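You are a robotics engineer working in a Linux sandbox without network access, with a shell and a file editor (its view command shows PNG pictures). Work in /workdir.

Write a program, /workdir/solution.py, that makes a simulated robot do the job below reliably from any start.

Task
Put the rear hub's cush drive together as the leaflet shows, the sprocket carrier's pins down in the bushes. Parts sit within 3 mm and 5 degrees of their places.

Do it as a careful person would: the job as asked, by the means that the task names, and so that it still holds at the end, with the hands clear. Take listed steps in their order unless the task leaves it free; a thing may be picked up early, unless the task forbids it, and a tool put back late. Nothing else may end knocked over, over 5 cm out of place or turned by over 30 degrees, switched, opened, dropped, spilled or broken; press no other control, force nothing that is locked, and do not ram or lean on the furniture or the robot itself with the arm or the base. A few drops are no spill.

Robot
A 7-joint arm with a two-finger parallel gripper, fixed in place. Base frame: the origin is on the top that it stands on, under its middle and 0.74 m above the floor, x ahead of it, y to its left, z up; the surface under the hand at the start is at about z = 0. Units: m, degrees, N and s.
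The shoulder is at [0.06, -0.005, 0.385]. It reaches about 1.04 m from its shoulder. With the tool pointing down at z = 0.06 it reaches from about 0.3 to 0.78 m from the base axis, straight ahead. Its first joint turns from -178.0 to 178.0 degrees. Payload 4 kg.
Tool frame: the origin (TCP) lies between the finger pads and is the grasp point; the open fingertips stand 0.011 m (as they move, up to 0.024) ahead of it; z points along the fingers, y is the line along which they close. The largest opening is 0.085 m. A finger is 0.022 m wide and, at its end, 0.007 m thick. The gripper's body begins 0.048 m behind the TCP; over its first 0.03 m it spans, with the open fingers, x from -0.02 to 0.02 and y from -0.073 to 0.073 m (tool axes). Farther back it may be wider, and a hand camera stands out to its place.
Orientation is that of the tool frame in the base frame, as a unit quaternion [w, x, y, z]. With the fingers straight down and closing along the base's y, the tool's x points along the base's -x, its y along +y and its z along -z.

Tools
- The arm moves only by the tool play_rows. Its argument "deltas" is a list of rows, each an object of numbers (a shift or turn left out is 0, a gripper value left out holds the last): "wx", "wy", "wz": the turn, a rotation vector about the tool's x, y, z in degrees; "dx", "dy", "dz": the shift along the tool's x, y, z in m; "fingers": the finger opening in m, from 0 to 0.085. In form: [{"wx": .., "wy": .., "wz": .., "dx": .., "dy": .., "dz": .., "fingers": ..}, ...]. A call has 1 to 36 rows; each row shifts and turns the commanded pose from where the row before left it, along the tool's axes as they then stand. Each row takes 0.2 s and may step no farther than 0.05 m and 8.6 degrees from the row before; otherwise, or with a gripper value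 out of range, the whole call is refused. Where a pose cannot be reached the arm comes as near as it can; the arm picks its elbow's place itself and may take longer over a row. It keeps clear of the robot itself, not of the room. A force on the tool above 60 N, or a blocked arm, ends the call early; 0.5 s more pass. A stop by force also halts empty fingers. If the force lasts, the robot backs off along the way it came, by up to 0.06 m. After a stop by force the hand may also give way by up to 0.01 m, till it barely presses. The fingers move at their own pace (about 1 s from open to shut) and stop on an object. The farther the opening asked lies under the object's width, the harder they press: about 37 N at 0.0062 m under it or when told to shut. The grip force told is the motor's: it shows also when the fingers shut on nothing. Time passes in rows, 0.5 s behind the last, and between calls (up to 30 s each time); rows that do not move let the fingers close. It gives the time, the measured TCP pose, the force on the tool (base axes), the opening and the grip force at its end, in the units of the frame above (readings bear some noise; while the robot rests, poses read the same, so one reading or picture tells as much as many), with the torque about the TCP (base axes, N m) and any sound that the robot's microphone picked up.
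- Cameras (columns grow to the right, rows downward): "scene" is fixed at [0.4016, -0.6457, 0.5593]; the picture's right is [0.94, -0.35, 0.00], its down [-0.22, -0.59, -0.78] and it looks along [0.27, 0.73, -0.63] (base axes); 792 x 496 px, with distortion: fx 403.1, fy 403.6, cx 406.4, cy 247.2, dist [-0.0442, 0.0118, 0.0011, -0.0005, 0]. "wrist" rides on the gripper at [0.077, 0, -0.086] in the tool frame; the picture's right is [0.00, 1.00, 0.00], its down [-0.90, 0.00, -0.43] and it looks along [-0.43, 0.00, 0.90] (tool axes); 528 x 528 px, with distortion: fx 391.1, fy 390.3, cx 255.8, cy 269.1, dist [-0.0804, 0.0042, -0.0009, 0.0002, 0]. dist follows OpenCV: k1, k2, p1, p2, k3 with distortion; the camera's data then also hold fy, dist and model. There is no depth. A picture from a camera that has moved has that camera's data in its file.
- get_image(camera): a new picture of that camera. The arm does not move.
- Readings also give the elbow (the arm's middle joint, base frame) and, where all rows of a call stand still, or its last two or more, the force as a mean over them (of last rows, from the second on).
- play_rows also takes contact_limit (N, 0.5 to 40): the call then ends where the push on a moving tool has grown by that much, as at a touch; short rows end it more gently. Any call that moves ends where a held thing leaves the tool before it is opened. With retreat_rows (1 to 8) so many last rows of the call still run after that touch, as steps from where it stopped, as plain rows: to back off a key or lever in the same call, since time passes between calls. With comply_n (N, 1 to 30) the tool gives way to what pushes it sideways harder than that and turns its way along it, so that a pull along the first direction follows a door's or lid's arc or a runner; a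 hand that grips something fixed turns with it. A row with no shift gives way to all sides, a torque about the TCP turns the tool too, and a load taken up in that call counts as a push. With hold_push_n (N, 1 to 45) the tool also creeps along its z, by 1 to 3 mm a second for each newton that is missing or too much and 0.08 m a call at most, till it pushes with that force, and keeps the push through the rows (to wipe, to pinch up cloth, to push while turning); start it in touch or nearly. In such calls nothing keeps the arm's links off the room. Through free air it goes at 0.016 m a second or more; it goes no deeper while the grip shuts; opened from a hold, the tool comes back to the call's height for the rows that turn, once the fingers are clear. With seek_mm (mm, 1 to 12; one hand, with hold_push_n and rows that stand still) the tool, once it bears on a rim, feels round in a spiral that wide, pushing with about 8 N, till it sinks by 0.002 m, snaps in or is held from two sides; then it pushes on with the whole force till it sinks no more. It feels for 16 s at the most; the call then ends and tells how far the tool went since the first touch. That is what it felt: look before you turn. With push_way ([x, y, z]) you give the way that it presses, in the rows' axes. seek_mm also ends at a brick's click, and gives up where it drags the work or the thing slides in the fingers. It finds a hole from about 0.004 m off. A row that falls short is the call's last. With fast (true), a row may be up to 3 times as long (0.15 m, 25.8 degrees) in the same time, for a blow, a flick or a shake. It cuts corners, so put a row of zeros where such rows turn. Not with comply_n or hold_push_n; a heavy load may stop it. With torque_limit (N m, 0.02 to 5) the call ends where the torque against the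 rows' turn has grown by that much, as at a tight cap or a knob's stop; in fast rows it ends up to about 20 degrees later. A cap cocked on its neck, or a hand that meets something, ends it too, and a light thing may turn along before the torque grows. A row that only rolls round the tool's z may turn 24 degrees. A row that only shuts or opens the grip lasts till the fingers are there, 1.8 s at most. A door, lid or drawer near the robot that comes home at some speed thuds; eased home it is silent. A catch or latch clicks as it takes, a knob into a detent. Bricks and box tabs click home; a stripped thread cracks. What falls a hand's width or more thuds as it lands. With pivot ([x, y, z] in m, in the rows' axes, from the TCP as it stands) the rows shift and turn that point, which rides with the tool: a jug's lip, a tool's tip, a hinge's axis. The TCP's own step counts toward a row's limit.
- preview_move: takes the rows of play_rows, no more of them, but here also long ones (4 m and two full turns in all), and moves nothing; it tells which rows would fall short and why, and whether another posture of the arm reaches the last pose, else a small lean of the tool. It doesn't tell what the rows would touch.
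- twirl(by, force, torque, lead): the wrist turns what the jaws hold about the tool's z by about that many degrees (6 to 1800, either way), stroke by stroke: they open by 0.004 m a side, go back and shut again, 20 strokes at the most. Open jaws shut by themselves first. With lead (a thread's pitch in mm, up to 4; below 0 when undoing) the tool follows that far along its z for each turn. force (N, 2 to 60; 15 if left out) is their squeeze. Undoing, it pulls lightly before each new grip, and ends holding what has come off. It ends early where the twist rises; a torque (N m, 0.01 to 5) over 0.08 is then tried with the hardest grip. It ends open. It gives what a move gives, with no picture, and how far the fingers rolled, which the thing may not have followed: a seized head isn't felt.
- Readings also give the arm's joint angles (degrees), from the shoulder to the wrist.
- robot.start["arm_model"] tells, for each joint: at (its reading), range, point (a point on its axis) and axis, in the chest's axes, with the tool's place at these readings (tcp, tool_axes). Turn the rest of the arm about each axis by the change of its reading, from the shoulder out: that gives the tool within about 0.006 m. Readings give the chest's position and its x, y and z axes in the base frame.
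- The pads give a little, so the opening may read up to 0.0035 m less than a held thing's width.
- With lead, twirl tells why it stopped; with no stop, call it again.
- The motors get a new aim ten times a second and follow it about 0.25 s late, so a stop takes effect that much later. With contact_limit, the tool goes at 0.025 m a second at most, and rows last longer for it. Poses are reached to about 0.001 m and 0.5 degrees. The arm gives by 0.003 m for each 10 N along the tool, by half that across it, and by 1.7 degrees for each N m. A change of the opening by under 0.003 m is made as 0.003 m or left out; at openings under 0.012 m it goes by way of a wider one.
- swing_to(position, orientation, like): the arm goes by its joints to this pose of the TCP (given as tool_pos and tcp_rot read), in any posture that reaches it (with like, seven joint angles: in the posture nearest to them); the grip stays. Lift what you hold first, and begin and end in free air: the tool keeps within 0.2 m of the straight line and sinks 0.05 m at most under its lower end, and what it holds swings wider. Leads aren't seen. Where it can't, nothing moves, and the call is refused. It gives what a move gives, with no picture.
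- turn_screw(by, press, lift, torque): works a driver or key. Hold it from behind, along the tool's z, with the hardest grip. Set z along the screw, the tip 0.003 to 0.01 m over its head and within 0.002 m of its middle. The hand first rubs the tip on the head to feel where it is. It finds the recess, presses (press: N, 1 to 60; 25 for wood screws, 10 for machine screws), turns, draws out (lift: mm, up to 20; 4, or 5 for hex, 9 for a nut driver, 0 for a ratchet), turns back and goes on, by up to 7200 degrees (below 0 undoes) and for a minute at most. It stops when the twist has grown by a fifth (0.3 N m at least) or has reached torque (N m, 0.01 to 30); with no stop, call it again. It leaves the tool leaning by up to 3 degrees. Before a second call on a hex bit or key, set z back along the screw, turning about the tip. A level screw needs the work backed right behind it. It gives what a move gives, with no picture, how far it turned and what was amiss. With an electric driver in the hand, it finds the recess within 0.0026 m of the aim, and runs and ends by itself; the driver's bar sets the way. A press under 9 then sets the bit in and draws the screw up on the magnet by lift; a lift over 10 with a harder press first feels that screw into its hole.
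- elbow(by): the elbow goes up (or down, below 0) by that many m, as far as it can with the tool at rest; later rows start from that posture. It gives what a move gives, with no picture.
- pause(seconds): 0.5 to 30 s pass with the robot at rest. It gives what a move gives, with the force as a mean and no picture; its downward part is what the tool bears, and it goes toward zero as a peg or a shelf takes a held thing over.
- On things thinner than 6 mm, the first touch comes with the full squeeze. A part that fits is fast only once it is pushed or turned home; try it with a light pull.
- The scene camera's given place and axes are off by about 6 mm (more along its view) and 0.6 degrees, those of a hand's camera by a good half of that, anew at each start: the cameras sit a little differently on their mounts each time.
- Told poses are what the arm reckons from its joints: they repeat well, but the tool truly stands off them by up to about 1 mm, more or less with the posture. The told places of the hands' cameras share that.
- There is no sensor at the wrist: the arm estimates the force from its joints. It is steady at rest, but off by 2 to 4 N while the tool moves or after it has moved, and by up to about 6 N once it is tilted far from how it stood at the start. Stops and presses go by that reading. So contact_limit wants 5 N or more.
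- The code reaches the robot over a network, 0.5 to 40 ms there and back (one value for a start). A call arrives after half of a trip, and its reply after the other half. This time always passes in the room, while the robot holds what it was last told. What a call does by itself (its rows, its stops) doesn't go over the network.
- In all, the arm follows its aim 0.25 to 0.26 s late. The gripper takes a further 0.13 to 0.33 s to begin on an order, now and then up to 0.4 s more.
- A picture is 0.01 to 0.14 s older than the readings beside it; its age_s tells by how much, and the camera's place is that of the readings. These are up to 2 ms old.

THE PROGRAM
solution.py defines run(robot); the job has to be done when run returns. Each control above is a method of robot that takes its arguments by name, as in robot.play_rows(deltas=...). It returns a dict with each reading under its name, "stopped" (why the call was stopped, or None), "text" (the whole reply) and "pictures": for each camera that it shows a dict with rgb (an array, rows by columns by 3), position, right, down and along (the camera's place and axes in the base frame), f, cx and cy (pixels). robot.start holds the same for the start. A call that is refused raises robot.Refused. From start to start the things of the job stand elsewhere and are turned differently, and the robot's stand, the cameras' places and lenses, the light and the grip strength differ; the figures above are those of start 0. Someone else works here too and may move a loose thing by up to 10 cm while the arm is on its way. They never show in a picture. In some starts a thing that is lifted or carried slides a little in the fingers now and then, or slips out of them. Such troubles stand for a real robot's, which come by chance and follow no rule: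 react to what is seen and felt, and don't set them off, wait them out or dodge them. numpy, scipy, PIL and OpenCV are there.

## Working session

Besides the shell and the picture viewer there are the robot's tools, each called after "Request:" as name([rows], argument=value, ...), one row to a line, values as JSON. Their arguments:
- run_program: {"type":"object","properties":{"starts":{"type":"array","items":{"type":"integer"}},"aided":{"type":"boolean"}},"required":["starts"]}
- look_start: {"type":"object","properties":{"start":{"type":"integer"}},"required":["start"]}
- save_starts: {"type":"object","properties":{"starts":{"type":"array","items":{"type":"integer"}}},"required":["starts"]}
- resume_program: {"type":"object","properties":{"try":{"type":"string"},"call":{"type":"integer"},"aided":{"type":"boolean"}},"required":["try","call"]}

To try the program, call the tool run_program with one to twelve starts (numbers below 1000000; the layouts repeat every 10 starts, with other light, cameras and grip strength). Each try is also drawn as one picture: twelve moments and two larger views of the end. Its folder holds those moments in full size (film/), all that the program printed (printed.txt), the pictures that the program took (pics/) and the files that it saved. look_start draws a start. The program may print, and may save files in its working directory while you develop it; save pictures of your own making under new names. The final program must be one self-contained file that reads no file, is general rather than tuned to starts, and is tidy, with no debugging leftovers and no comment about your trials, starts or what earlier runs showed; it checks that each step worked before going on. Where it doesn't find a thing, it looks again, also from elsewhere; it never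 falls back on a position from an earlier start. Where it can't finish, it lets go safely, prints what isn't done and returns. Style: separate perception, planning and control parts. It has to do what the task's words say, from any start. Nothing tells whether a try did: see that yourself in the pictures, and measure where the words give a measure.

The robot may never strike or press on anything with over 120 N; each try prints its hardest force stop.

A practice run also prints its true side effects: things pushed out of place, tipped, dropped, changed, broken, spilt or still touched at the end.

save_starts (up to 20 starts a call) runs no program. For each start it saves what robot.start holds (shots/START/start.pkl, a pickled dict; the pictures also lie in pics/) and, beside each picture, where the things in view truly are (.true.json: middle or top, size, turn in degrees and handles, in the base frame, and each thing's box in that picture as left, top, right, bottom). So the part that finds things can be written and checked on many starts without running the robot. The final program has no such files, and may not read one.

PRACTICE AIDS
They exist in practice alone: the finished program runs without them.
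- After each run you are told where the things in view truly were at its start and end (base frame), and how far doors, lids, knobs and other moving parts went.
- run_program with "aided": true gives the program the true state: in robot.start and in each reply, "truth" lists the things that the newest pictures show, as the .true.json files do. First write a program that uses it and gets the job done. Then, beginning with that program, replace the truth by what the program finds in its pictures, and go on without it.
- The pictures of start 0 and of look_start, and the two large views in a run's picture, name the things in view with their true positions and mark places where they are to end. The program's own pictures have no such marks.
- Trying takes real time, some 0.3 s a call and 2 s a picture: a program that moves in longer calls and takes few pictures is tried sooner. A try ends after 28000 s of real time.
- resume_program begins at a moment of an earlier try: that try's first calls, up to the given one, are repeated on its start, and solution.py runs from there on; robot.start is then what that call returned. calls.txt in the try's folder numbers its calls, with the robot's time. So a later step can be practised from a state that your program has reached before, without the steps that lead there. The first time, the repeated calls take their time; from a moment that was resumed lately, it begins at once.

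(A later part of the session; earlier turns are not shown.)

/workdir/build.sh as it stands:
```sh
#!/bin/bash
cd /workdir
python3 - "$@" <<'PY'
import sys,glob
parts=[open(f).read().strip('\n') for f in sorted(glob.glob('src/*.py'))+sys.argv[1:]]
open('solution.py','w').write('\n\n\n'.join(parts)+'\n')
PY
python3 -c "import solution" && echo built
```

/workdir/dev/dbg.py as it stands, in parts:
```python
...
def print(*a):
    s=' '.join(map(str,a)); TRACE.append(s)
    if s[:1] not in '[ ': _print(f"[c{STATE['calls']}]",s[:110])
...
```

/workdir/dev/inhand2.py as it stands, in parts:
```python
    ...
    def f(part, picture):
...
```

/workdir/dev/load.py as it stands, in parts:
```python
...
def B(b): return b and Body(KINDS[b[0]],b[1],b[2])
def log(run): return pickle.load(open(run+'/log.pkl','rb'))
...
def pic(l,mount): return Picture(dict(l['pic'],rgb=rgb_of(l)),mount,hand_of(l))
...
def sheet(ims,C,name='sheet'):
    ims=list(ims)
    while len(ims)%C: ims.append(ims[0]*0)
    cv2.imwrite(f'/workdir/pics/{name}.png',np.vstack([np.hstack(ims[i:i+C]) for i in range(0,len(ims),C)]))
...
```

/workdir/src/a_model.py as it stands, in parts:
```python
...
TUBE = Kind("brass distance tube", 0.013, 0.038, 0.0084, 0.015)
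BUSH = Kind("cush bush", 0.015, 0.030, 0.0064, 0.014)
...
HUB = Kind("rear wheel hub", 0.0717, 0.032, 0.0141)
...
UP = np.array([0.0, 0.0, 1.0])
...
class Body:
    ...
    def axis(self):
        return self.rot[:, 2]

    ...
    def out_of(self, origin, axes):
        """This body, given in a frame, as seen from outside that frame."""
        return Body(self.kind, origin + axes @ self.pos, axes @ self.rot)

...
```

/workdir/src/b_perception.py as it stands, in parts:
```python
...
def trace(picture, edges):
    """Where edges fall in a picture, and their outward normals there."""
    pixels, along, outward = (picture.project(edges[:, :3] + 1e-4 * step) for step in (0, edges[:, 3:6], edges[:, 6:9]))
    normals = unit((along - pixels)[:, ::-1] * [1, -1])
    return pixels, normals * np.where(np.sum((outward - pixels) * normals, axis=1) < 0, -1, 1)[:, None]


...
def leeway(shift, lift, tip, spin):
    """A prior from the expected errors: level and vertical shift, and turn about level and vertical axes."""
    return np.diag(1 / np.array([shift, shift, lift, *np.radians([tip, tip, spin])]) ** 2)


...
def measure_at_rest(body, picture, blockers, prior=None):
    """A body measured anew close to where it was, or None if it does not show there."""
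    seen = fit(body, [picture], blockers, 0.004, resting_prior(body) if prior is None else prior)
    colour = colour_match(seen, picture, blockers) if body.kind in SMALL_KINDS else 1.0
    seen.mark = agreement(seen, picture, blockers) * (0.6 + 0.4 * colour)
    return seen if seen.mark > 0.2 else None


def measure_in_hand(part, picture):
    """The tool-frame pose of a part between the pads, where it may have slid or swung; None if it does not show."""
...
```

View /workdir/runs/017_start638/film.png

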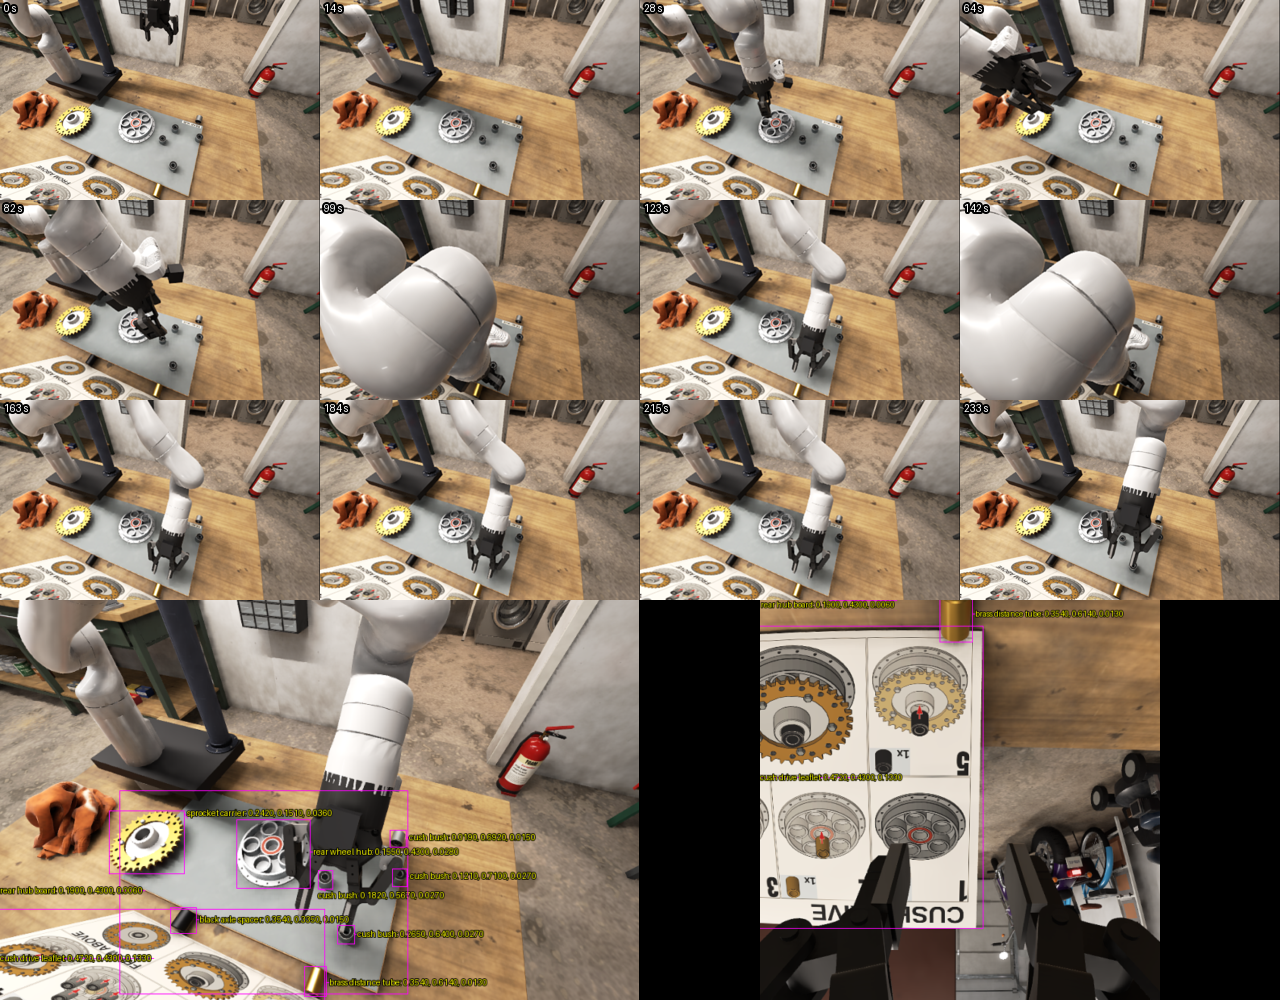

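```bash
cd /workdir && ls runs/017_start638/pics | head -80; cat runs/017_start638/calls.txt | tr '\n' ';' | cut -c1-2600; cat runs/017_start638/pics/$(ls runs/017_start638/pics | grep json | tail -1)
```

```text
000_scene.json
000_scene.png
000_wrist.json
000_wrist.png
004_wrist.json
004_wrist.png
008_wrist.json
008_wrist.png
012_wrist.json
012_wrist.png
015_wrist.json
015_wrist.png
019_wrist.json
019_wrist.png
022_wrist.json
022_wrist.png
027_wrist.json
027_wrist.png
031_wrist.json
031_wrist.png
035_wrist.json
035_wrist.png
039_wrist.json
039_wrist.png
043_wrist.json
043_wrist.png
048_wrist.json
048_wrist.png
052_wrist.json
052_wrist.png
057_wrist.json
057_wrist.png
061_wrist.json
061_wrist.png
066_wrist.json
066_wrist.png
070_wrist.json
070_wrist.png
075_wrist.json
075_wrist.png
078_wrist.json
078_wrist.png
083_wrist.json
083_wrist.png
087_wrist.json
087_wrist.png
092_wrist.json
092_wrist.png
095_wrist.json
095_wrist.png
100_wrist.json
100_wrist.png
103_wrist.json
103_wrist.png
108_wrist.json
108_wrist.png
111_wrist.json
111_wrist.png
116_wrist.json
116_wrist.png
119_wrist.json
119_wrist.png
1 2.0 s play_rows;2 2.0 s preview_move;3 4.8 s play_rows;4 4.9 s get_image;5 5.1 s preview_move;6 8.0 s play_rows;7 8.0 s get_image;8 8.2 s preview_move;9 13.7 s play_rows;10 13.8 s get_image;11 15.2 s preview_move;12 18.1 s play_rows;13 18.2 s get_image;14 18.3 s preview_move;15 21.8 s play_rows;16 21.8 s get_image;17 21.9 s preview_move;18 25.4 s play_rows;19 25.5 s get_image;20 27.7 s elbow;21 27.7 s preview_move;22 31.2 s play_rows;23 31.3 s get_image;24 53.7 s preview_move;25 57.2 s play_rows;26 57.2 s get_image;27 64.0 s preview_move;28 66.6 s play_rows;29 66.6 s get_image;30 72.2 s preview_move;31 75.8 s play_rows;32 75.8 s get_image;33 81.8 s preview_move;34 86.3 s play_rows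;35 86.4 s get_image;36 92.4 s play_rows;37 92.5 s preview_move;38 95.6 s play_rows;39 95.6 s get_image;40 98.7 s preview_move;41 101.8 s play_rows;42 101.9 s get_image;43 107.5 s play_rows;44 107.6 s preview_move;45 110.7 s play_rows;46 110.8 s get_image;47 114.0 s preview_move;48 117.2 s play_rows;49 117.2 s get_image;50 123.0 s play_rows;51 123.1 s preview_move;52 126.2 s play_rows;53 126.2 s get_image;54 129.4 s preview_move;55 132.6 s play_rows;56 132.6 s get_image;57 138.7 s play_rows;58 138.7 s preview_move;59 141.8 s play_rows;60 141.9 s get_image;61 144.9 s preview_move;62 148.1 s play_rows;63 148.1 s get_image;64 153.8 s play_rows;65 153.9 s preview_move;66 157.0 s play_rows;67 157.1 s get_image;68 160.1 s preview_move;69 163.3 s play_rows;70 163.3 s get_image;71 168.8 s play_rows;72 168.9 s preview_move;73 172.0 s play_rows;74 172.0 s get_image;75 175.1 s preview_move;76 178.2 s play_rows;77 178.3 s get_image;78 184.1 s play_rows;79 184.2 s preview_move;80 187.3 s play_rows;81 187.3 s get_image;82 190.5 s preview_move;83 193.6 s play_rows;84 193.6 s get_image;85 199.3 s play_rows;86 199.3 s preview_move;87 202.4 s play_rows;88 202.5 s get_image;89 206.2 s preview_move;90 209.3 s play_rows;91 209.4 s get_image;92 215.0 s play_rows;93 215.0 s preview_move;94 218.2 s play_rows;95 218.2 s get_image;96 221.6 s preview_move;97 224.7 s play_rows;98 224.7 s get_image;99 232.8 s play_rows;
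{"position": [0.1859, 0.6132, 0.0967], "right": [-0.0089, 0.9999, -0.0056], "down": [0.3814, 0.0085, 0.9244], "along": [0.9244, 0.006, -0.3814], "f": 391.1, "cx": 255.8, "cy": 269.1, "fy": 390.3, "dist": [-0.0804, 0.0042, -0.0009, 0.0002, 0], "model": "radial", "age_s": 0.047}
```

```bash
cd /workdir && python3 - <<'E'
import cv2,numpy as np
ims=[cv2.imread(f'runs/017_start638/pics/{n:03d}_wrist.png') for n in (43,48,52,57,116,119)]
cv2.imwrite('pics/sheet.png',np.vstack([np.hstack(ims[:3]),np.hstack(ims[3:])]))
E
for n in 043 048 052; do cat runs/017_start638/pics/${n}_wrist.json; echo; done
```

```text
{"position": [0.1819, 0.6139, 0.0876], "right": [0.0045, 1.0, -0.0029], "down": [0.3324, 0.0013, 0.9431], "along": [0.9431, -0.0052, -0.3324], "f": 391.1, "cx": 255.8, "cy": 269.1, "fy": 390.3, "dist": [-0.0804, 0.0042, -0.0009, 0.0002, 0], "model": "radial", "age_s": 0.05}
{"position": [0.2593, 0.6241, 0.2675], "right": [0.2599, 0.9657, -0.0024], "down": [0.9205, -0.247, 0.3026], "along": [0.2916, -0.0808, -0.9532], "f": 391.1, "cx": 255.8, "cy": 269.1, "fy": 390.3, "dist": [-0.0804, 0.0042, -0.0009, 0.0002, 0], "model": "radial", "age_s": 0.033}
{"position": [0.1865, 0.6131, 0.097], "right": [-0.0098, 0.9999, 0.0017], "down": [0.3815, 0.0021, 0.9244], "along": [0.9243, 0.0096, -0.3814], "f": 391.1, "cx": 255.8, "cy": 269.1, "fy": 390.3, "dist": [-0.0804, 0.0042, -0.0009, 0.0002, 0], "model": "radial", "age_s": 0.035}
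```

View /workdir/pics/sheet.png

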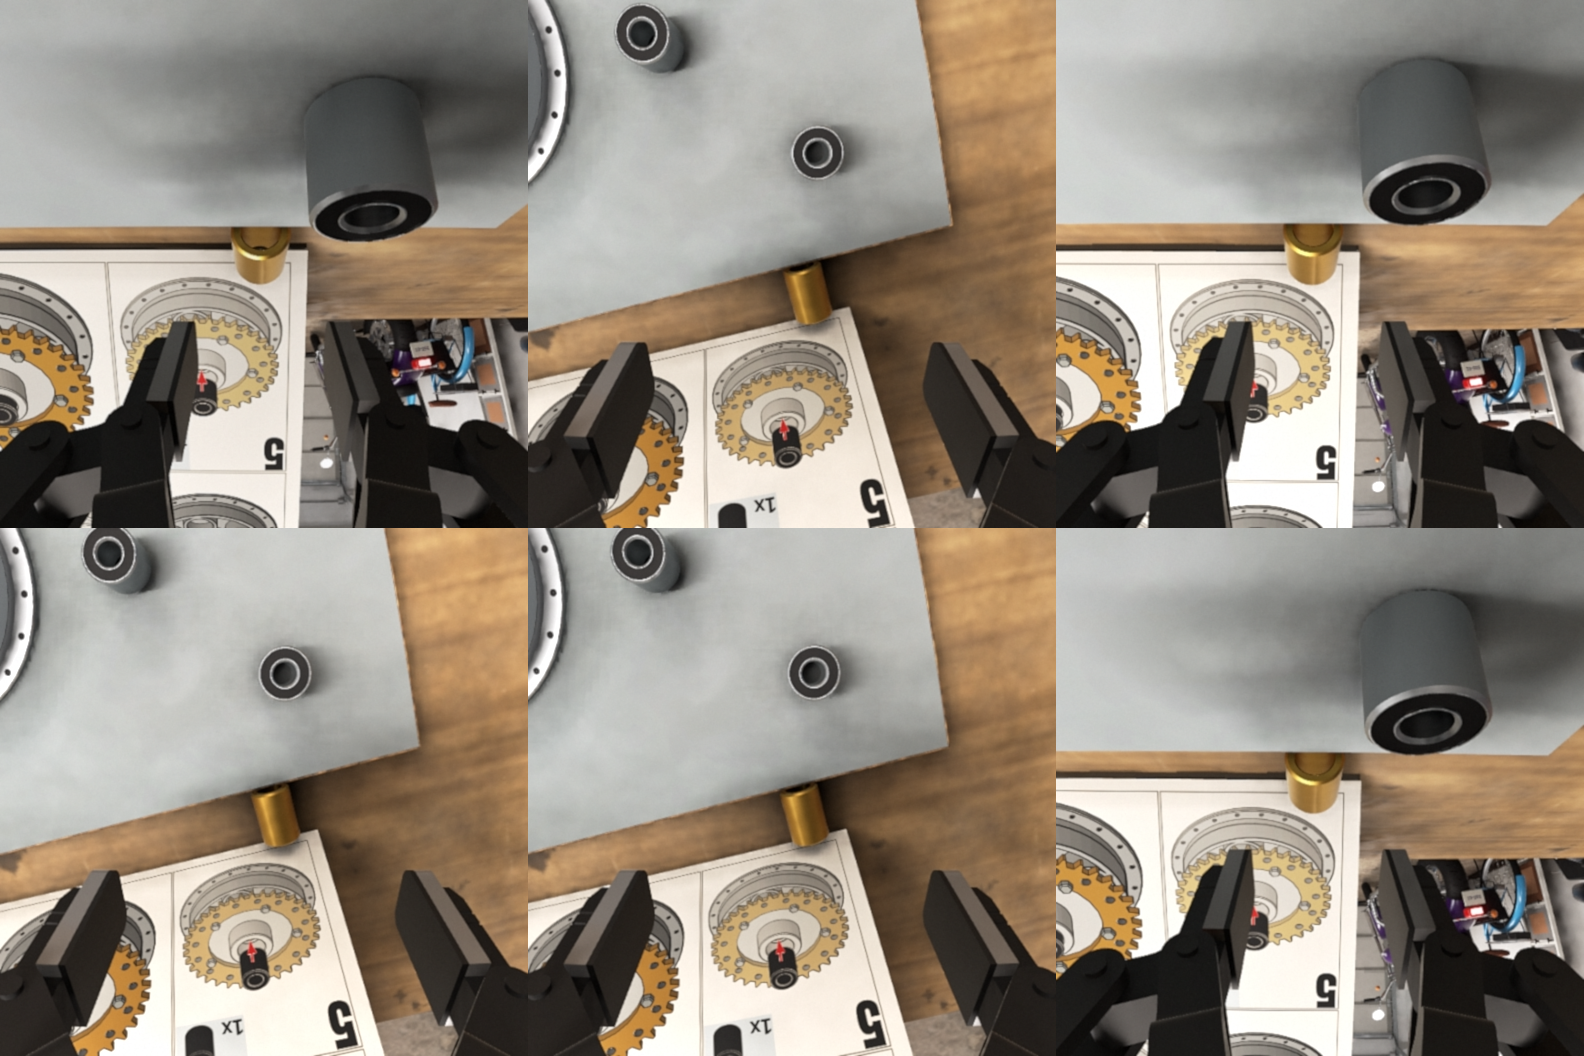

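View /workdir/runs/017_start631/film.png

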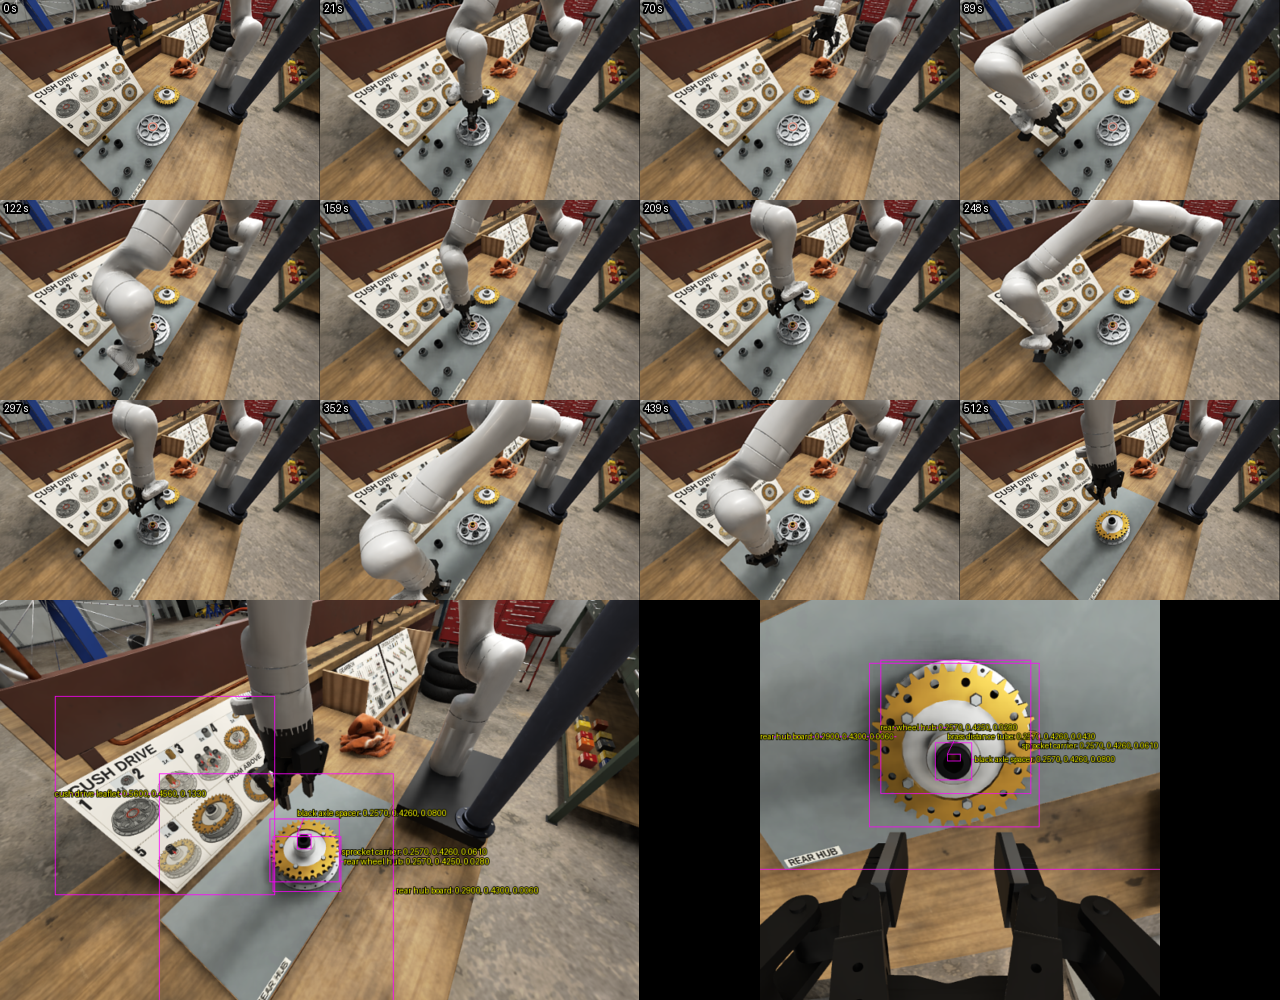

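```bash
cd /workdir && ls runs/017_start631/pics/*.png | sed 's/.*\///; s/_wrist.png//' | tr '\n' ' '; head -110 runs/017_start631/calls.txt | tr '\n' ';'
```

```text
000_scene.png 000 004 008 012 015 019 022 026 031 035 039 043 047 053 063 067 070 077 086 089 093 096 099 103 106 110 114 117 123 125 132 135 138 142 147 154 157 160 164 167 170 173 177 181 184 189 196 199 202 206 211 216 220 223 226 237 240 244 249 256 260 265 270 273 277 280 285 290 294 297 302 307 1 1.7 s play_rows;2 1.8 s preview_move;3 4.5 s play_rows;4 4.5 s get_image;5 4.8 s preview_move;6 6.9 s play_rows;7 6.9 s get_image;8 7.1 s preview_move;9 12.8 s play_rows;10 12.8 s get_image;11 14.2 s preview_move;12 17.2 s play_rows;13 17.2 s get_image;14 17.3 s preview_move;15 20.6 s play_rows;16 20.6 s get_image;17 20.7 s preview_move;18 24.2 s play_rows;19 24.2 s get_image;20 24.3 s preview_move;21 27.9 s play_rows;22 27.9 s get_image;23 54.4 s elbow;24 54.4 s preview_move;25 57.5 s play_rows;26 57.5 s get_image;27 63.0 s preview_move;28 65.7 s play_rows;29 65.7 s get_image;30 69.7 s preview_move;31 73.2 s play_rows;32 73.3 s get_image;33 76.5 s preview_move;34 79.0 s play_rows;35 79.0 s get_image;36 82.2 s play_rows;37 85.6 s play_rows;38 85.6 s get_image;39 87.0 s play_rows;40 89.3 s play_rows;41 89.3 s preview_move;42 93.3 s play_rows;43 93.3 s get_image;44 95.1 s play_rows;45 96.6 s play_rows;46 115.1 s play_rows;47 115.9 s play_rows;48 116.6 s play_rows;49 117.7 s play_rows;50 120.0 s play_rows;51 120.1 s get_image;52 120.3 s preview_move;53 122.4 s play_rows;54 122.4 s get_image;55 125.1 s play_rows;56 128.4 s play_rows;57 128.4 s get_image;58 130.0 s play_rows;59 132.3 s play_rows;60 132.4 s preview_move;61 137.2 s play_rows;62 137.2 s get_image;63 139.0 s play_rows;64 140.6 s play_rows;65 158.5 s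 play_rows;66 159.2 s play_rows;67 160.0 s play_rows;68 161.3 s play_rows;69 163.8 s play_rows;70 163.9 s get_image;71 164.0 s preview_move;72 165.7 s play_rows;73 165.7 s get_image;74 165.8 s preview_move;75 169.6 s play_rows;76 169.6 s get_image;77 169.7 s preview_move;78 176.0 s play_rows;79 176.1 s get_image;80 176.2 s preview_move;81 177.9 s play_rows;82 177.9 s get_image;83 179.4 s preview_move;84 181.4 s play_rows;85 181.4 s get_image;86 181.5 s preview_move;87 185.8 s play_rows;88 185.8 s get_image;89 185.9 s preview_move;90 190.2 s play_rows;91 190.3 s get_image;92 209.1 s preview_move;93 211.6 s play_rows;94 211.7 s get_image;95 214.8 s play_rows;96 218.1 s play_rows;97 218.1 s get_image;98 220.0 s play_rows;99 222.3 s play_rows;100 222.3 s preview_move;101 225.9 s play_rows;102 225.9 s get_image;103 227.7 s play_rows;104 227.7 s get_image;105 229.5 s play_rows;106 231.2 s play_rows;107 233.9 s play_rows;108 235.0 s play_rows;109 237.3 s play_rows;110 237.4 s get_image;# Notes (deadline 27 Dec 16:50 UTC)
```

```bash
cd /workdir && python3 - <<'E'
import cv2,numpy as np
ims=[]
for n in (15,19,22,26,47,53,63,67,70,77,86,114):
    im=cv2.resize(cv2.imread(f'runs/017_start631/pics/{n:03d}_wrist.png'),(400,400),interpolation=cv2.INTER_AREA); cv2.putText(im,str(n),(4,14),0,.5,(0,255,0),1); ims.append(im)
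cv2.imwrite('pics/sheet.png',np.vstack([np.hstack(ims[i:i+4]) for i in (0,4,8)]))
E
./build.sh dev/dbg.py
```

```text
built
```

View /workdir/pics/sheet.png

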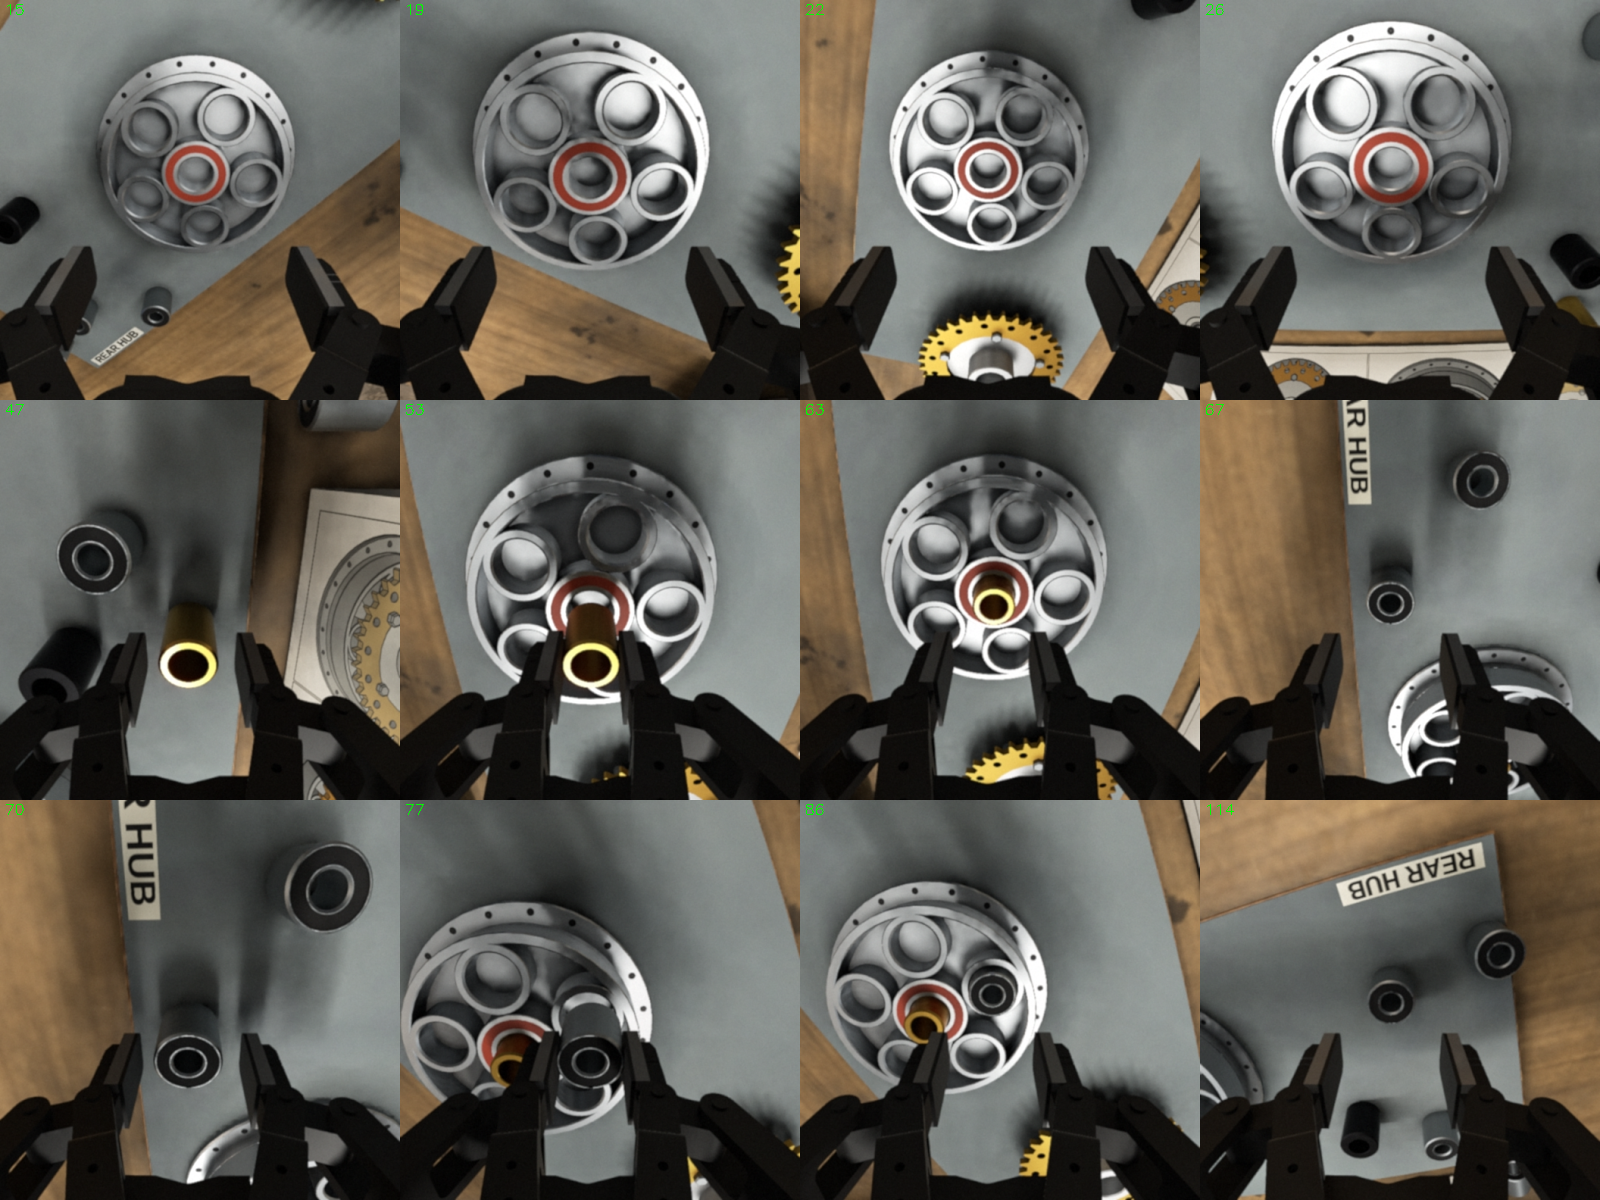

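Request:
run_program(starts=[631,636,638], aided=true)

```text
start 631: the program ran to its end; ended at 344 s after 203 calls; force stops 0; side effects: none; picture: runs/018_start631/film.png
truly, at the start (base frame, m): brass distance tube middle [0.402, 0.596, 0.031], turned -109.0 degrees; cush bush middle [0.224, 0.635, 0.027], turned -112.0 degrees; cush bush middle [0.465, 0.703, 0.015], turned -88.0 degrees; cush bush middle [0.211, 0.704, 0.027], turned -132.0 degrees; cush bush middle [0.176, 0.565, 0.027], turned 112.0 degrees; cush bush middle [0.365, 0.64, 0.027], turned -90.0 degrees; sprocket carrier middle [0.315, 0.209, 0.037], turned -172.0 degrees; black axle spacer middle [0.336, 0.578, 0.03], turned -8.0 degrees; cush drive leaflet middle [0.56, 0.456, 0.133], turned -89.0 degrees; rear wheel hub middle [0.255, 0.43, 0.028], turned -90.0 degrees; rear hub board middle [0.29, 0.43, 0.006], turned -90.0 degrees
truly, at the end (base frame, m): brass distance tube middle [0.255, 0.43, 0.043], turned -110.0 degrees; sprocket carrier middle [0.255, 0.431, 0.061], turned -162.0 degrees; black axle spacer middle [0.255, 0.431, 0.08], turned -8.0 degrees; rear wheel hub middle [0.255, 0.43, 0.028], turned -90.0 degrees; rear hub board middle [0.29, 0.43, 0.006], turned -90.0 degrees; cush drive leaflet middle [0.56, 0.456, 0.133], turned -89.0 degrees
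[c165] Looking again: the arm stopped short (stopped in row 5: the held thing left the tool; the commanded pose is no
[c203] The cush drive is together.
[c203] real 422 cpu 52 pictures 51

start 636: the program ran to its end; ended at 314 s after 183 calls; force stops 0; side effects: none; picture: runs/018_start636/film.png
truly, at the start (base frame, m): brass distance tube middle [0.379, 0.323, 0.031], turned -134.0 degrees; cush bush middle [0.165, 0.521, 0.027], turned -126.0 degrees; cush bush middle [0.124, 0.654, 0.015], turned 89.0 degrees; cush bush middle [0.228, 0.642, 0.027], turned -9.0 degrees; cush bush middle [0.325, 0.607, 0.027], turned 107.0 degrees; cush bush middle [0.316, 0.522, 0.027], turned 106.0 degrees; sprocket carrier middle [0.29, 0.18, 0.037], turned -90.0 degrees; black axle spacer middle [0.416, 0.389, 0.03], turned 141.0 degrees; rear wheel hub middle [0.255, 0.38, 0.028], turned -90.0 degrees; rear hub board middle [0.29, 0.38, 0.006], turned -90.0 degrees
truly, at the end (base frame, m): brass distance tube middle [0.255, 0.38, 0.043], turned -134.0 degrees; sprocket carrier middle [0.255, 0.38, 0.061], turned -90.0 degrees; black axle spacer middle [0.255, 0.38, 0.08], turned 142.0 degrees; rear wheel hub middle [0.255, 0.38, 0.028], turned -90.0 degrees; rear hub board middle [0.29, 0.38, 0.006], turned -90.0 degrees; cush drive leaflet middle [0.564, 0.389, 0.133], turned -89.0 degrees
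[c183] The cush drive is together.
[c183] real 379 cpu 55 pictures 47

start 638: the program ran to its end; ended at 227 s after 99 calls; force stops 0; side effects: none; picture: runs/018_start638/film.png
truly, at the start (base frame, m): brass distance tube middle [0.354, 0.614, 0.013], turned 90.0 degrees; cush bush middle [0.019, 0.692, 0.015], turned 88.0 degrees; cush bush middle [0.182, 0.567, 0.027], turned -55.0 degrees; cush bush middle [0.121, 0.71, 0.027], turned -111.0 degrees; cush bush middle [0.114, 0.601, 0.027], turned -25.0 degrees; cush bush middle [0.265, 0.64, 0.027], turned -90.0 degrees; sprocket carrier middle [0.242, 0.151, 0.036], turned 106.0 degrees; black axle spacer middle [0.354, 0.335, 0.015], turned 89.0 degrees; rear wheel hub middle [0.155, 0.43, 0.028], turned -90.0 degrees; rear hub board middle [0.19, 0.43, 0.006], turned -90.0 degrees
truly, at the end (base frame, m): brass distance tube middle [0.354, 0.614, 0.013], turned 90.0 degrees; cush bush middle [0.019, 0.692, 0.015], turned 88.0 degrees; cush bush middle [0.182, 0.567, 0.027], turned -55.0 degrees; cush bush middle [0.121, 0.71, 0.027], turned -111.0 degrees; cush bush middle [0.265, 0.64, 0.027], turned -90.0 degrees; sprocket carrier middle [0.242, 0.151, 0.036], turned 106.0 degrees; black axle spacer middle [0.354, 0.335, 0.015], turned 89.0 degrees; cush drive leaflet middle [0.472, 0.43, 0.133], turned -90.0 degrees; rear hub board middle [0.19, 0.43, 0.006], turned -90.0 degrees; rear wheel hub middle [0.155, 0.43, 0.028], turned -90.0 degrees
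[c35] Looking again: the brass distance tube is not as it was seen.
[c42] Looking again: the brass distance tube is not as it was seen.
[c49] Looking again: the brass distance tube is not as it was seen.
[c56] Looking again: the brass distance tube is not as it was seen.
[c63] Looking again: the brass distance tube is not as it was seen.
[c70] Looking again: the brass distance tube is not as it was seen.
[c77] Looking again: the brass distance tube is not as it was seen.
[c84] Looking again: the brass distance tube is not as it was seen.
[c91] Looking again: the brass distance tube is not as it was seen.
[c98] Looking again: the brass distance tube is not as it was seen.
[c99] Not done. Still to fit: brass distance tube, cush bush, cush bush, cush bush, cush bush, cush bush, sprocket c
[c99] real 284 cpu 107 pictures 29
```

```bash
cd /workdir && grep -n "insert\|play_rows" runs/018_start631/trace.txt | cut -c1-170 | head -24; python3 - <<'E'
exec(open('dev/load.py').read())
L=log('runs/018_start631'); mount=L[-1]['mount']; print('mount',mount*1e3)
for i,l in enumerate(L[:16]): print(i,l['call'],l['tag'],l['pos'],np.round(l['pic']['position'],4), l['hub'] and np.round(l['hub'][1]*1e3,1))
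for n in (4,8,12,15,19,22,26,47,53,63,77,86):
    print(n,json.load(open(f'runs/017_start631/pics/{n:03d}_wrist.json'))['position'])
E
```

```text
16:       play_rows tcp [0.4036, 0.5958, 0.058] F [-2.0, 0.8, 2.0] w 0.0417 E 0.501 J [60, 74, 0, 41, 1, 65, 30] 
17:[86s c40] insert 0
18:       play_rows tcp [0.2552, 0.4307, 0.0879] F [-0.6, -2.0, 2.6] w 0.026 E 0.6671 J [65, 48, 0, 101, 1, 31, 24] stopped in row 5: the force on the tool changed by as 
19:       play_rows tcp [0.2549, 0.4306, 0.0686] F [-0.7, -2.1, 2.2] w 0.026 E 0.655 J [65, 50, 0, 102, 1, 28, 24] stopped in row 8: it sank and bears again, or is held f
23:       play_rows tcp [0.1776, 0.5645, 0.0512] F [-0.8, -1.5, 2.7] w 0.0461 E 0.5939 J [78, 60, 0, 78, 1, 42, 11] 
24:[112s c57] insert 1
25:       play_rows tcp [0.3023, 0.4316, 0.0816] F [-1.7, 0.5, 1.2] w 0.0296 E 0.6531 J [64, 50, 5, 96, -7, 34, 5] stopped in row 5: the force on the tool changed by as m
26:       play_rows tcp [0.3019, 0.4302, 0.0678] F [-0.9, 1.6, 2.9] w 0.0296 E 0.645 J [64, 52, 5, 97, -7, 32, 5] stopped in row 8: it sank and bears again, or is held fr
30:       play_rows tcp [0.226, 0.6345, 0.0511] F [-1.7, -1.2, 2.4] w 0.0464 E 0.5342 J [78, 69, 7, 55, -8, 57, -11] 
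31:[143s c77] insert 2
32:       play_rows tcp [0.2705, 0.4759, 0.0812] F [-1.9, 0.5, 0.8] w 0.0296 E 0.642 J [70, 52, 6, 91, -7, 37, 0] stopped in row 6: the force on the tool changed by as mu
33:       play_rows tcp [0.2697, 0.4753, 0.0679] F [-2.0, 0.9, 3.2] w 0.0296 E 0.6341 J [69, 54, 5, 91, -7, 36, 0] stopped in row 8: it sank and bears again, or is held f
37:       play_rows tcp [0.3645, 0.6365, 0.0516] F [-1.1, -1.0, 2.3] w 0.0461 E 0.525 J [67, 70, 6, 52, -6, 50, -2] 
38:[170s c94] insert 3
39:       play_rows tcp [0.217, 0.4549, 0.0696] F [-3.4, -0.7, 0.5] w 0.0299 E 0.663 J [67, 49, -4, 107, 1, 17, 20] 
43:       play_rows tcp [0.2123, 0.6999, 0.0527] F [-3.1, -0.6, 1.1] w 0.0464 E 0.5118 J [76, 72, -2, 47, 0, 54, 13] 
44:[198s c113] insert 4
45:       play_rows tcp [0.2182, 0.4002, 0.0835] F [-1.1, -0.8, 1.9] w 0.0299 E 0.687 J [63, 44, -5, 117, 2, 12, 22] stopped in row 5: the force on the tool changed by as
46:       play_rows tcp [0.2176, 0.3998, 0.0687] F [0.1, -0.7, 2.8] w 0.0299 E 0.6751 J [63, 46, -5, 116, 3, 12, 22] stopped in row 8: it sank and bears again, or is held
50:       play_rows tcp [0.4502, 0.7012, 0.032] F [-1.9, -3.1, 0.2] w 0.0461 E 0.2942 J [93, 102, 86, 34, -42, 53, -83] 
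53:       play_rows tcp [0.2586, 0.5861, 0.0413] F [-1.5, 2.8, 1.4] w 0.0299 E 0.483 J [42, 77, -26, 61, -15, 55, -67] stopped in row 6: the force on the tool changed by 
56:       play_rows tcp [0.2435, 0.593, 0.0506] F [-1.3, 0.8, 1.5] w 0.0461 E 0.5641 J [73, 65, 0, 66, 0, 49, -103] 
57:[260s c146] insert 5
58:       play_rows tcp [0.2715, 0.3844, 0.0686] F [-1.8, -1.8, 1.2] w 0.0299 E 0.666 J [58, 48, -2, 108, 1, 23, -91] 
mount [  1.826   1.115 -10.712  -3.327  -2.608  -0.047]
0 4 find_bench [0.3629, 0.2891, 0.4465] [0.319 0.333 0.541] None
1 7 find_bench [0.2861, 0.4126, 0.4615] [0.244 0.438 0.564] None
2 10 find_bench [0.2213, 0.44, 0.4613] [0.271 0.427 0.564] None
3 13 calibrate_camera [0.2556, 0.4338, 0.1613] [0.311 0.379 0.246] [259.1 429.7  18.1]
4 16 calibrate_camera [0.2438, 0.422, 0.122] [0.311 0.459 0.207] [259.1 429.7  18.1]
5 19 calibrate_camera [0.2599, 0.4253, 0.1609] [0.241 0.498 0.246] [259.1 429.7  18.1]
6 22 calibrate_camera [0.2762, 0.4296, 0.1223] [0.202 0.429 0.208] [259.1 429.7  18.1]
7 26  [0.3486, 0.3724, 0.2874] [0.325 0.397 0.396] [256.6 430.   28. ]
8 29  [0.292, 0.1292, 0.2875] [0.293 0.163 0.396] [256.6 430.   28. ]
9 32  [0.2911, 0.5694, 0.2873] [0.292 0.604 0.396] [256.6 430.   28. ]
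10 35 pick [0.4045, 0.5969, 0.1185] [0.406 0.672 0.204] [256.6 430.   28. ]
11 38 pick [0.4036, 0.5958, 0.058] [0.405 0.672 0.143] [256.6 430.   28. ]
12 43 insert [0.2568, 0.4308, 0.1031] [0.258 0.506 0.188] [256.6 430.   28. ]
13 49 confirm [0.2551, 0.4301, 0.1287] [0.256 0.505 0.214] [256.7 429.6  28. ]
14 52 pick [0.1771, 0.5652, 0.1115] [0.178 0.641 0.197] [256.7 429.6  28. ]
15 55 pick [0.1776, 0.5645, 0.0512] [0.178 0.64  0.136] [256.7 429.6  28. ]
4 [0.319, 0.3328, 0.5413]
8 [0.2438, 0.4371, 0.564]
12 [0.2707, 0.4271, 0.5639]
15 [0.31, 0.3797, 0.2462]
19 [0.3115, 0.4596, 0.2075]
22 [0.2416, 0.4987, 0.2465]
26 [0.2008, 0.4303, 0.2075]
47 [0.4043, 0.6705, 0.1433]
53 [0.2576, 0.5052, 0.1878]
63 [0.2496, 0.5056, 0.2122]
77 [0.3429, 0.4946, 0.1804]
86 [0.3382, 0.4871, 0.2119]
```

```bash
cd /workdir && cat > dev/rel.py <<'E'
exec(open('dev/load.py').read())
def rel(r,verbose=True,mount=None):
    L=log(r); out=[]
    for i,l in enumerate(L):
        if l['held'] and l['tag'].split('/')[-1]=='insert' and l['truth'] and l['width']>0.02:
            if (L[i-1]['held'] and L[i-1]['tag']==l['tag']): continue
            p=pic(l,l['mount'] if mount is None else mount); h=B(l['held']).out_of(*p.hand[:2])
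            if h.kind not in (TUBE,BUSH): continue
            T=[t for t in l['truth'] if t['name']==h.kind.name and np.linalg.norm(np.array(t['centre'])-h.pos)<0.02]
            H=[t for t in l['truth'] if t['name']==HUB.name]
            if not T or not H: continue
            m=measure_in_hand(h,p); w=m.out_of(*p.hand[:2]) if m else h
            hub=measure_at_rest(B(l['hub']),p,[w],leeway(0.005,1e-5,0.01,5)) or B(l['hub'])
            A=p.hand[1]; f=lambda v:np.round(1e3*(v@A),1)
            e_part=w.pos-T[0]['centre']; e_hub=hub.pos-H[0]['centre']; e_nom=h.pos-T[0]['centre']
            foot=(w.pos-w.axis*np.sign(w.axis[2])*w.kind.length/2)-(np.array(T[0]['centre'])-UP*w.kind.length/2)
            out.append([*f(e_part-e_hub),*f(foot-e_hub),*f(e_nom-(B(l['hub']).pos-H[0]['centre']))])
            if verbose: print(i,h.kind.name[-4:],'meas-nom',f(w.pos-h.pos),'part err',f(e_part),'hub err',f(e_hub),'REL',f(e_part-e_hub),'FOOT',f(foot-e_hub),'tilt %.1f/%d'%(w.tilt,T[0]['tilt']))
    return np.array(out),L[-1]['mount']
if __name__=='__main__':
    rel('runs/018_start631')
    for r in sorted(glob.glob('runs/01[368]_*')):
        try: a,m=rel(r,False)
        except Exception as e: continue
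        if len(a):
            t=open(r+'/trace.txt').read()
            print(r[5:],'mount',np.round(m*1e3,1),'rel',np.round(a.mean(0)[:2],1),'foot',np.round(a.mean(0)[3:5],1),'nominal',np.round(a.mean(0)[6:8],1),'seeks',t.count('it sank')+t.count('felt round'))
E
python3 dev/rel.py; cat runs/01[356]_*/trace.txt runs/018_*/trace.txt | grep -o "stopped in row [0-9]*: .\{30\}" | sed 's/row [0-9]*//' | sort | uniq -c
```

```text
12 tube meas-nom [-1.6  1.4 -0.2] part err [-1.9  1.2  0.5] hub err [-0.4  1.7  0. ] REL [-1.5 -0.4  0.5] FOOT [-1.7 -0.5  0.5] tilt 0.4/1
16 bush meas-nom [-0.6  1.6  0.5] part err [-0.1  1.1  1.2] hub err [0.3 0.9 0. ] REL [-0.5  0.1  1.2] FOOT [-0.4  0.2  1.2] tilt 0.3/0
21 bush meas-nom [-0.8  1.2 -0. ] part err [-0.4  1.6  0.3] hub err [ 0.6  1.3 -0. ] REL [-1.   0.3  0.3] FOOT [-0.9  0.3  0.3] tilt 0.4/0
25 bush meas-nom [-1.2  1.3  0.1] part err [-0.9  0.9  1.5] hub err [-0.5  2.  -0.1] REL [-0.5 -1.1  1.6] FOOT [-0.3 -1.2  1.6] tilt 0.7/0
30 bush meas-nom [-1.1  1.4  1.3] part err [-1.   1.4  0.6] hub err [0.1 2.1 0. ] REL [-1.2 -0.7  0.6] FOOT [-1.  -0.8  0.6] tilt 0.5/0
37 bush meas-nom [-0.2 -0.1 -0.2] part err [ 1.4 -0.8  0.4] hub err [ 0.8 -0.9  0. ] REL [0.6 0.1 0.4] FOOT [1.  0.2 0.4] tilt 1.5/180
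013_start301 mount [ 0.8  1.2  3.  -5.8 -0.5  0. ] rel [0.2 0. ] foot [ 0.2 -0. ] nominal [ 0.4 -0.3] seeks 0
013_start303 mount [ 0.8 -0.6  4.3 -2.1  5.7  0.1] rel [0.3 0.2] foot [0.3 0.2] nominal [0.1 0.9] seeks 0
013_start304 mount [ 2.   0.5 -1.5  4.   6.7 -0. ] rel [ 0.  -0.2] foot [ 0.  -0.2] nominal [ 0.2 -0.8] seeks 0
013_start305 mount [1.  0.6 2.9 0.6 1.1 0. ] rel [-0.4 -0. ] foot [-0.4 -0.1] nominal [ 0.4 -0.7] seeks 0
013_start306 mount [ 2.1 -1.6 -1.6 -4.9  2.7 -0.1] rel [-0.  -0.1] foot [ 0.  -0.1] nominal [ 0.3 -0.9] seeks 0
013_start307 mount [ 0.9 -0.8  2.7 -1.  -2.  -0.1] rel [0.  0.1] foot [0.1 0.1] nominal [0.2 0.4] seeks 0
013_start309 mount [ 1.4 -0.2 -2.6  0.5  0.9 -0. ] rel [-0.1 -0.2] foot [ 0.  -0.2] nominal [-0.7  0.2] seeks 1
016_start520 mount [ 3.3 -0.7 -1.4 -1.1  3.8 -0.2] rel [-0.2  0.3] foot [-0.1  0.4] nominal [-0.2 -0.3] seeks 0
016_start521 mount [ 0.4 -0.7  1.5 -3.5  1.1 -0. ] rel [ 0.3 -0.1] foot [ 0.2 -0.1] nominal [ 0.2 -1. ] seeks 0
016_start522 mount [ 0.7 -0.6  3.3 -3.4  1.4 -0. ] rel [0.3 0.3] foot [0.5 0.4] nominal [-0.3  0.6] seeks 0
016_start523 mount [ 0.6  1.2 -0.6 -0.5 -3.9  0.1] rel [-0.2 -0.2] foot [-0.1 -0.2] nominal [-0.5  0.7] seeks 0
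016_start524 mount [-0.7  1.2  3.4  1.   1.9 -0. ] rel [-0.  -0.1] foot [-0.  -0.1] nominal [0.  0.7] seeks 0
016_start525 mount [ -0.2   1.1 -12.5  -2.1  -1.6   0. ] rel [ 0.  -0.1] foot [ 0.2 -0.1] nominal [ 0.1 -0. ] seeks 0
016_start526 mount [-2.7  1.   1.4  0.7 -0.9 -0.1] rel [ 0.  -0.2] foot [ 0.1 -0.2] nominal [0.1 1. ] seeks 0
016_start527 mount [ 3.5  3.2 -1.2 -2.3 -0.2  0.2] rel [0.2 0.2] foot [0.2 0.2] nominal [ 0.4 -0.6] seeks 1
016_start528 mount [-0.5 -0.   1.1  0.3 -2.8  0. ] rel [0.  0.1] foot [0.  0.2] nominal [0.  0.3] seeks 0
016_start529 mount [-1.8  1.2  1.6 -3.4  5.8 -0.1] rel [-0.  -0.2] foot [ 0.1 -0.2] nominal [-0.3  0.1] seeks 1
018_start631 mount [  1.8   1.1 -10.7  -3.3  -2.6  -0. ] rel [-0.7 -0.3] foot [-0.5 -0.3] nominal [ 0.1 -1.3] seeks 4
018_start636 mount [-2.9  1.  -2.5 -3.3  1.2  0.2] rel [-0.7  0.2] foot [-0.7  0.1] nominal [-0.1 -0.9] seeks 0
      7 stopped in : it sank and bears again, or is
     81 stopped in : the force on the tool changed 
     24 stopped in : the held thing left the tool; 
```

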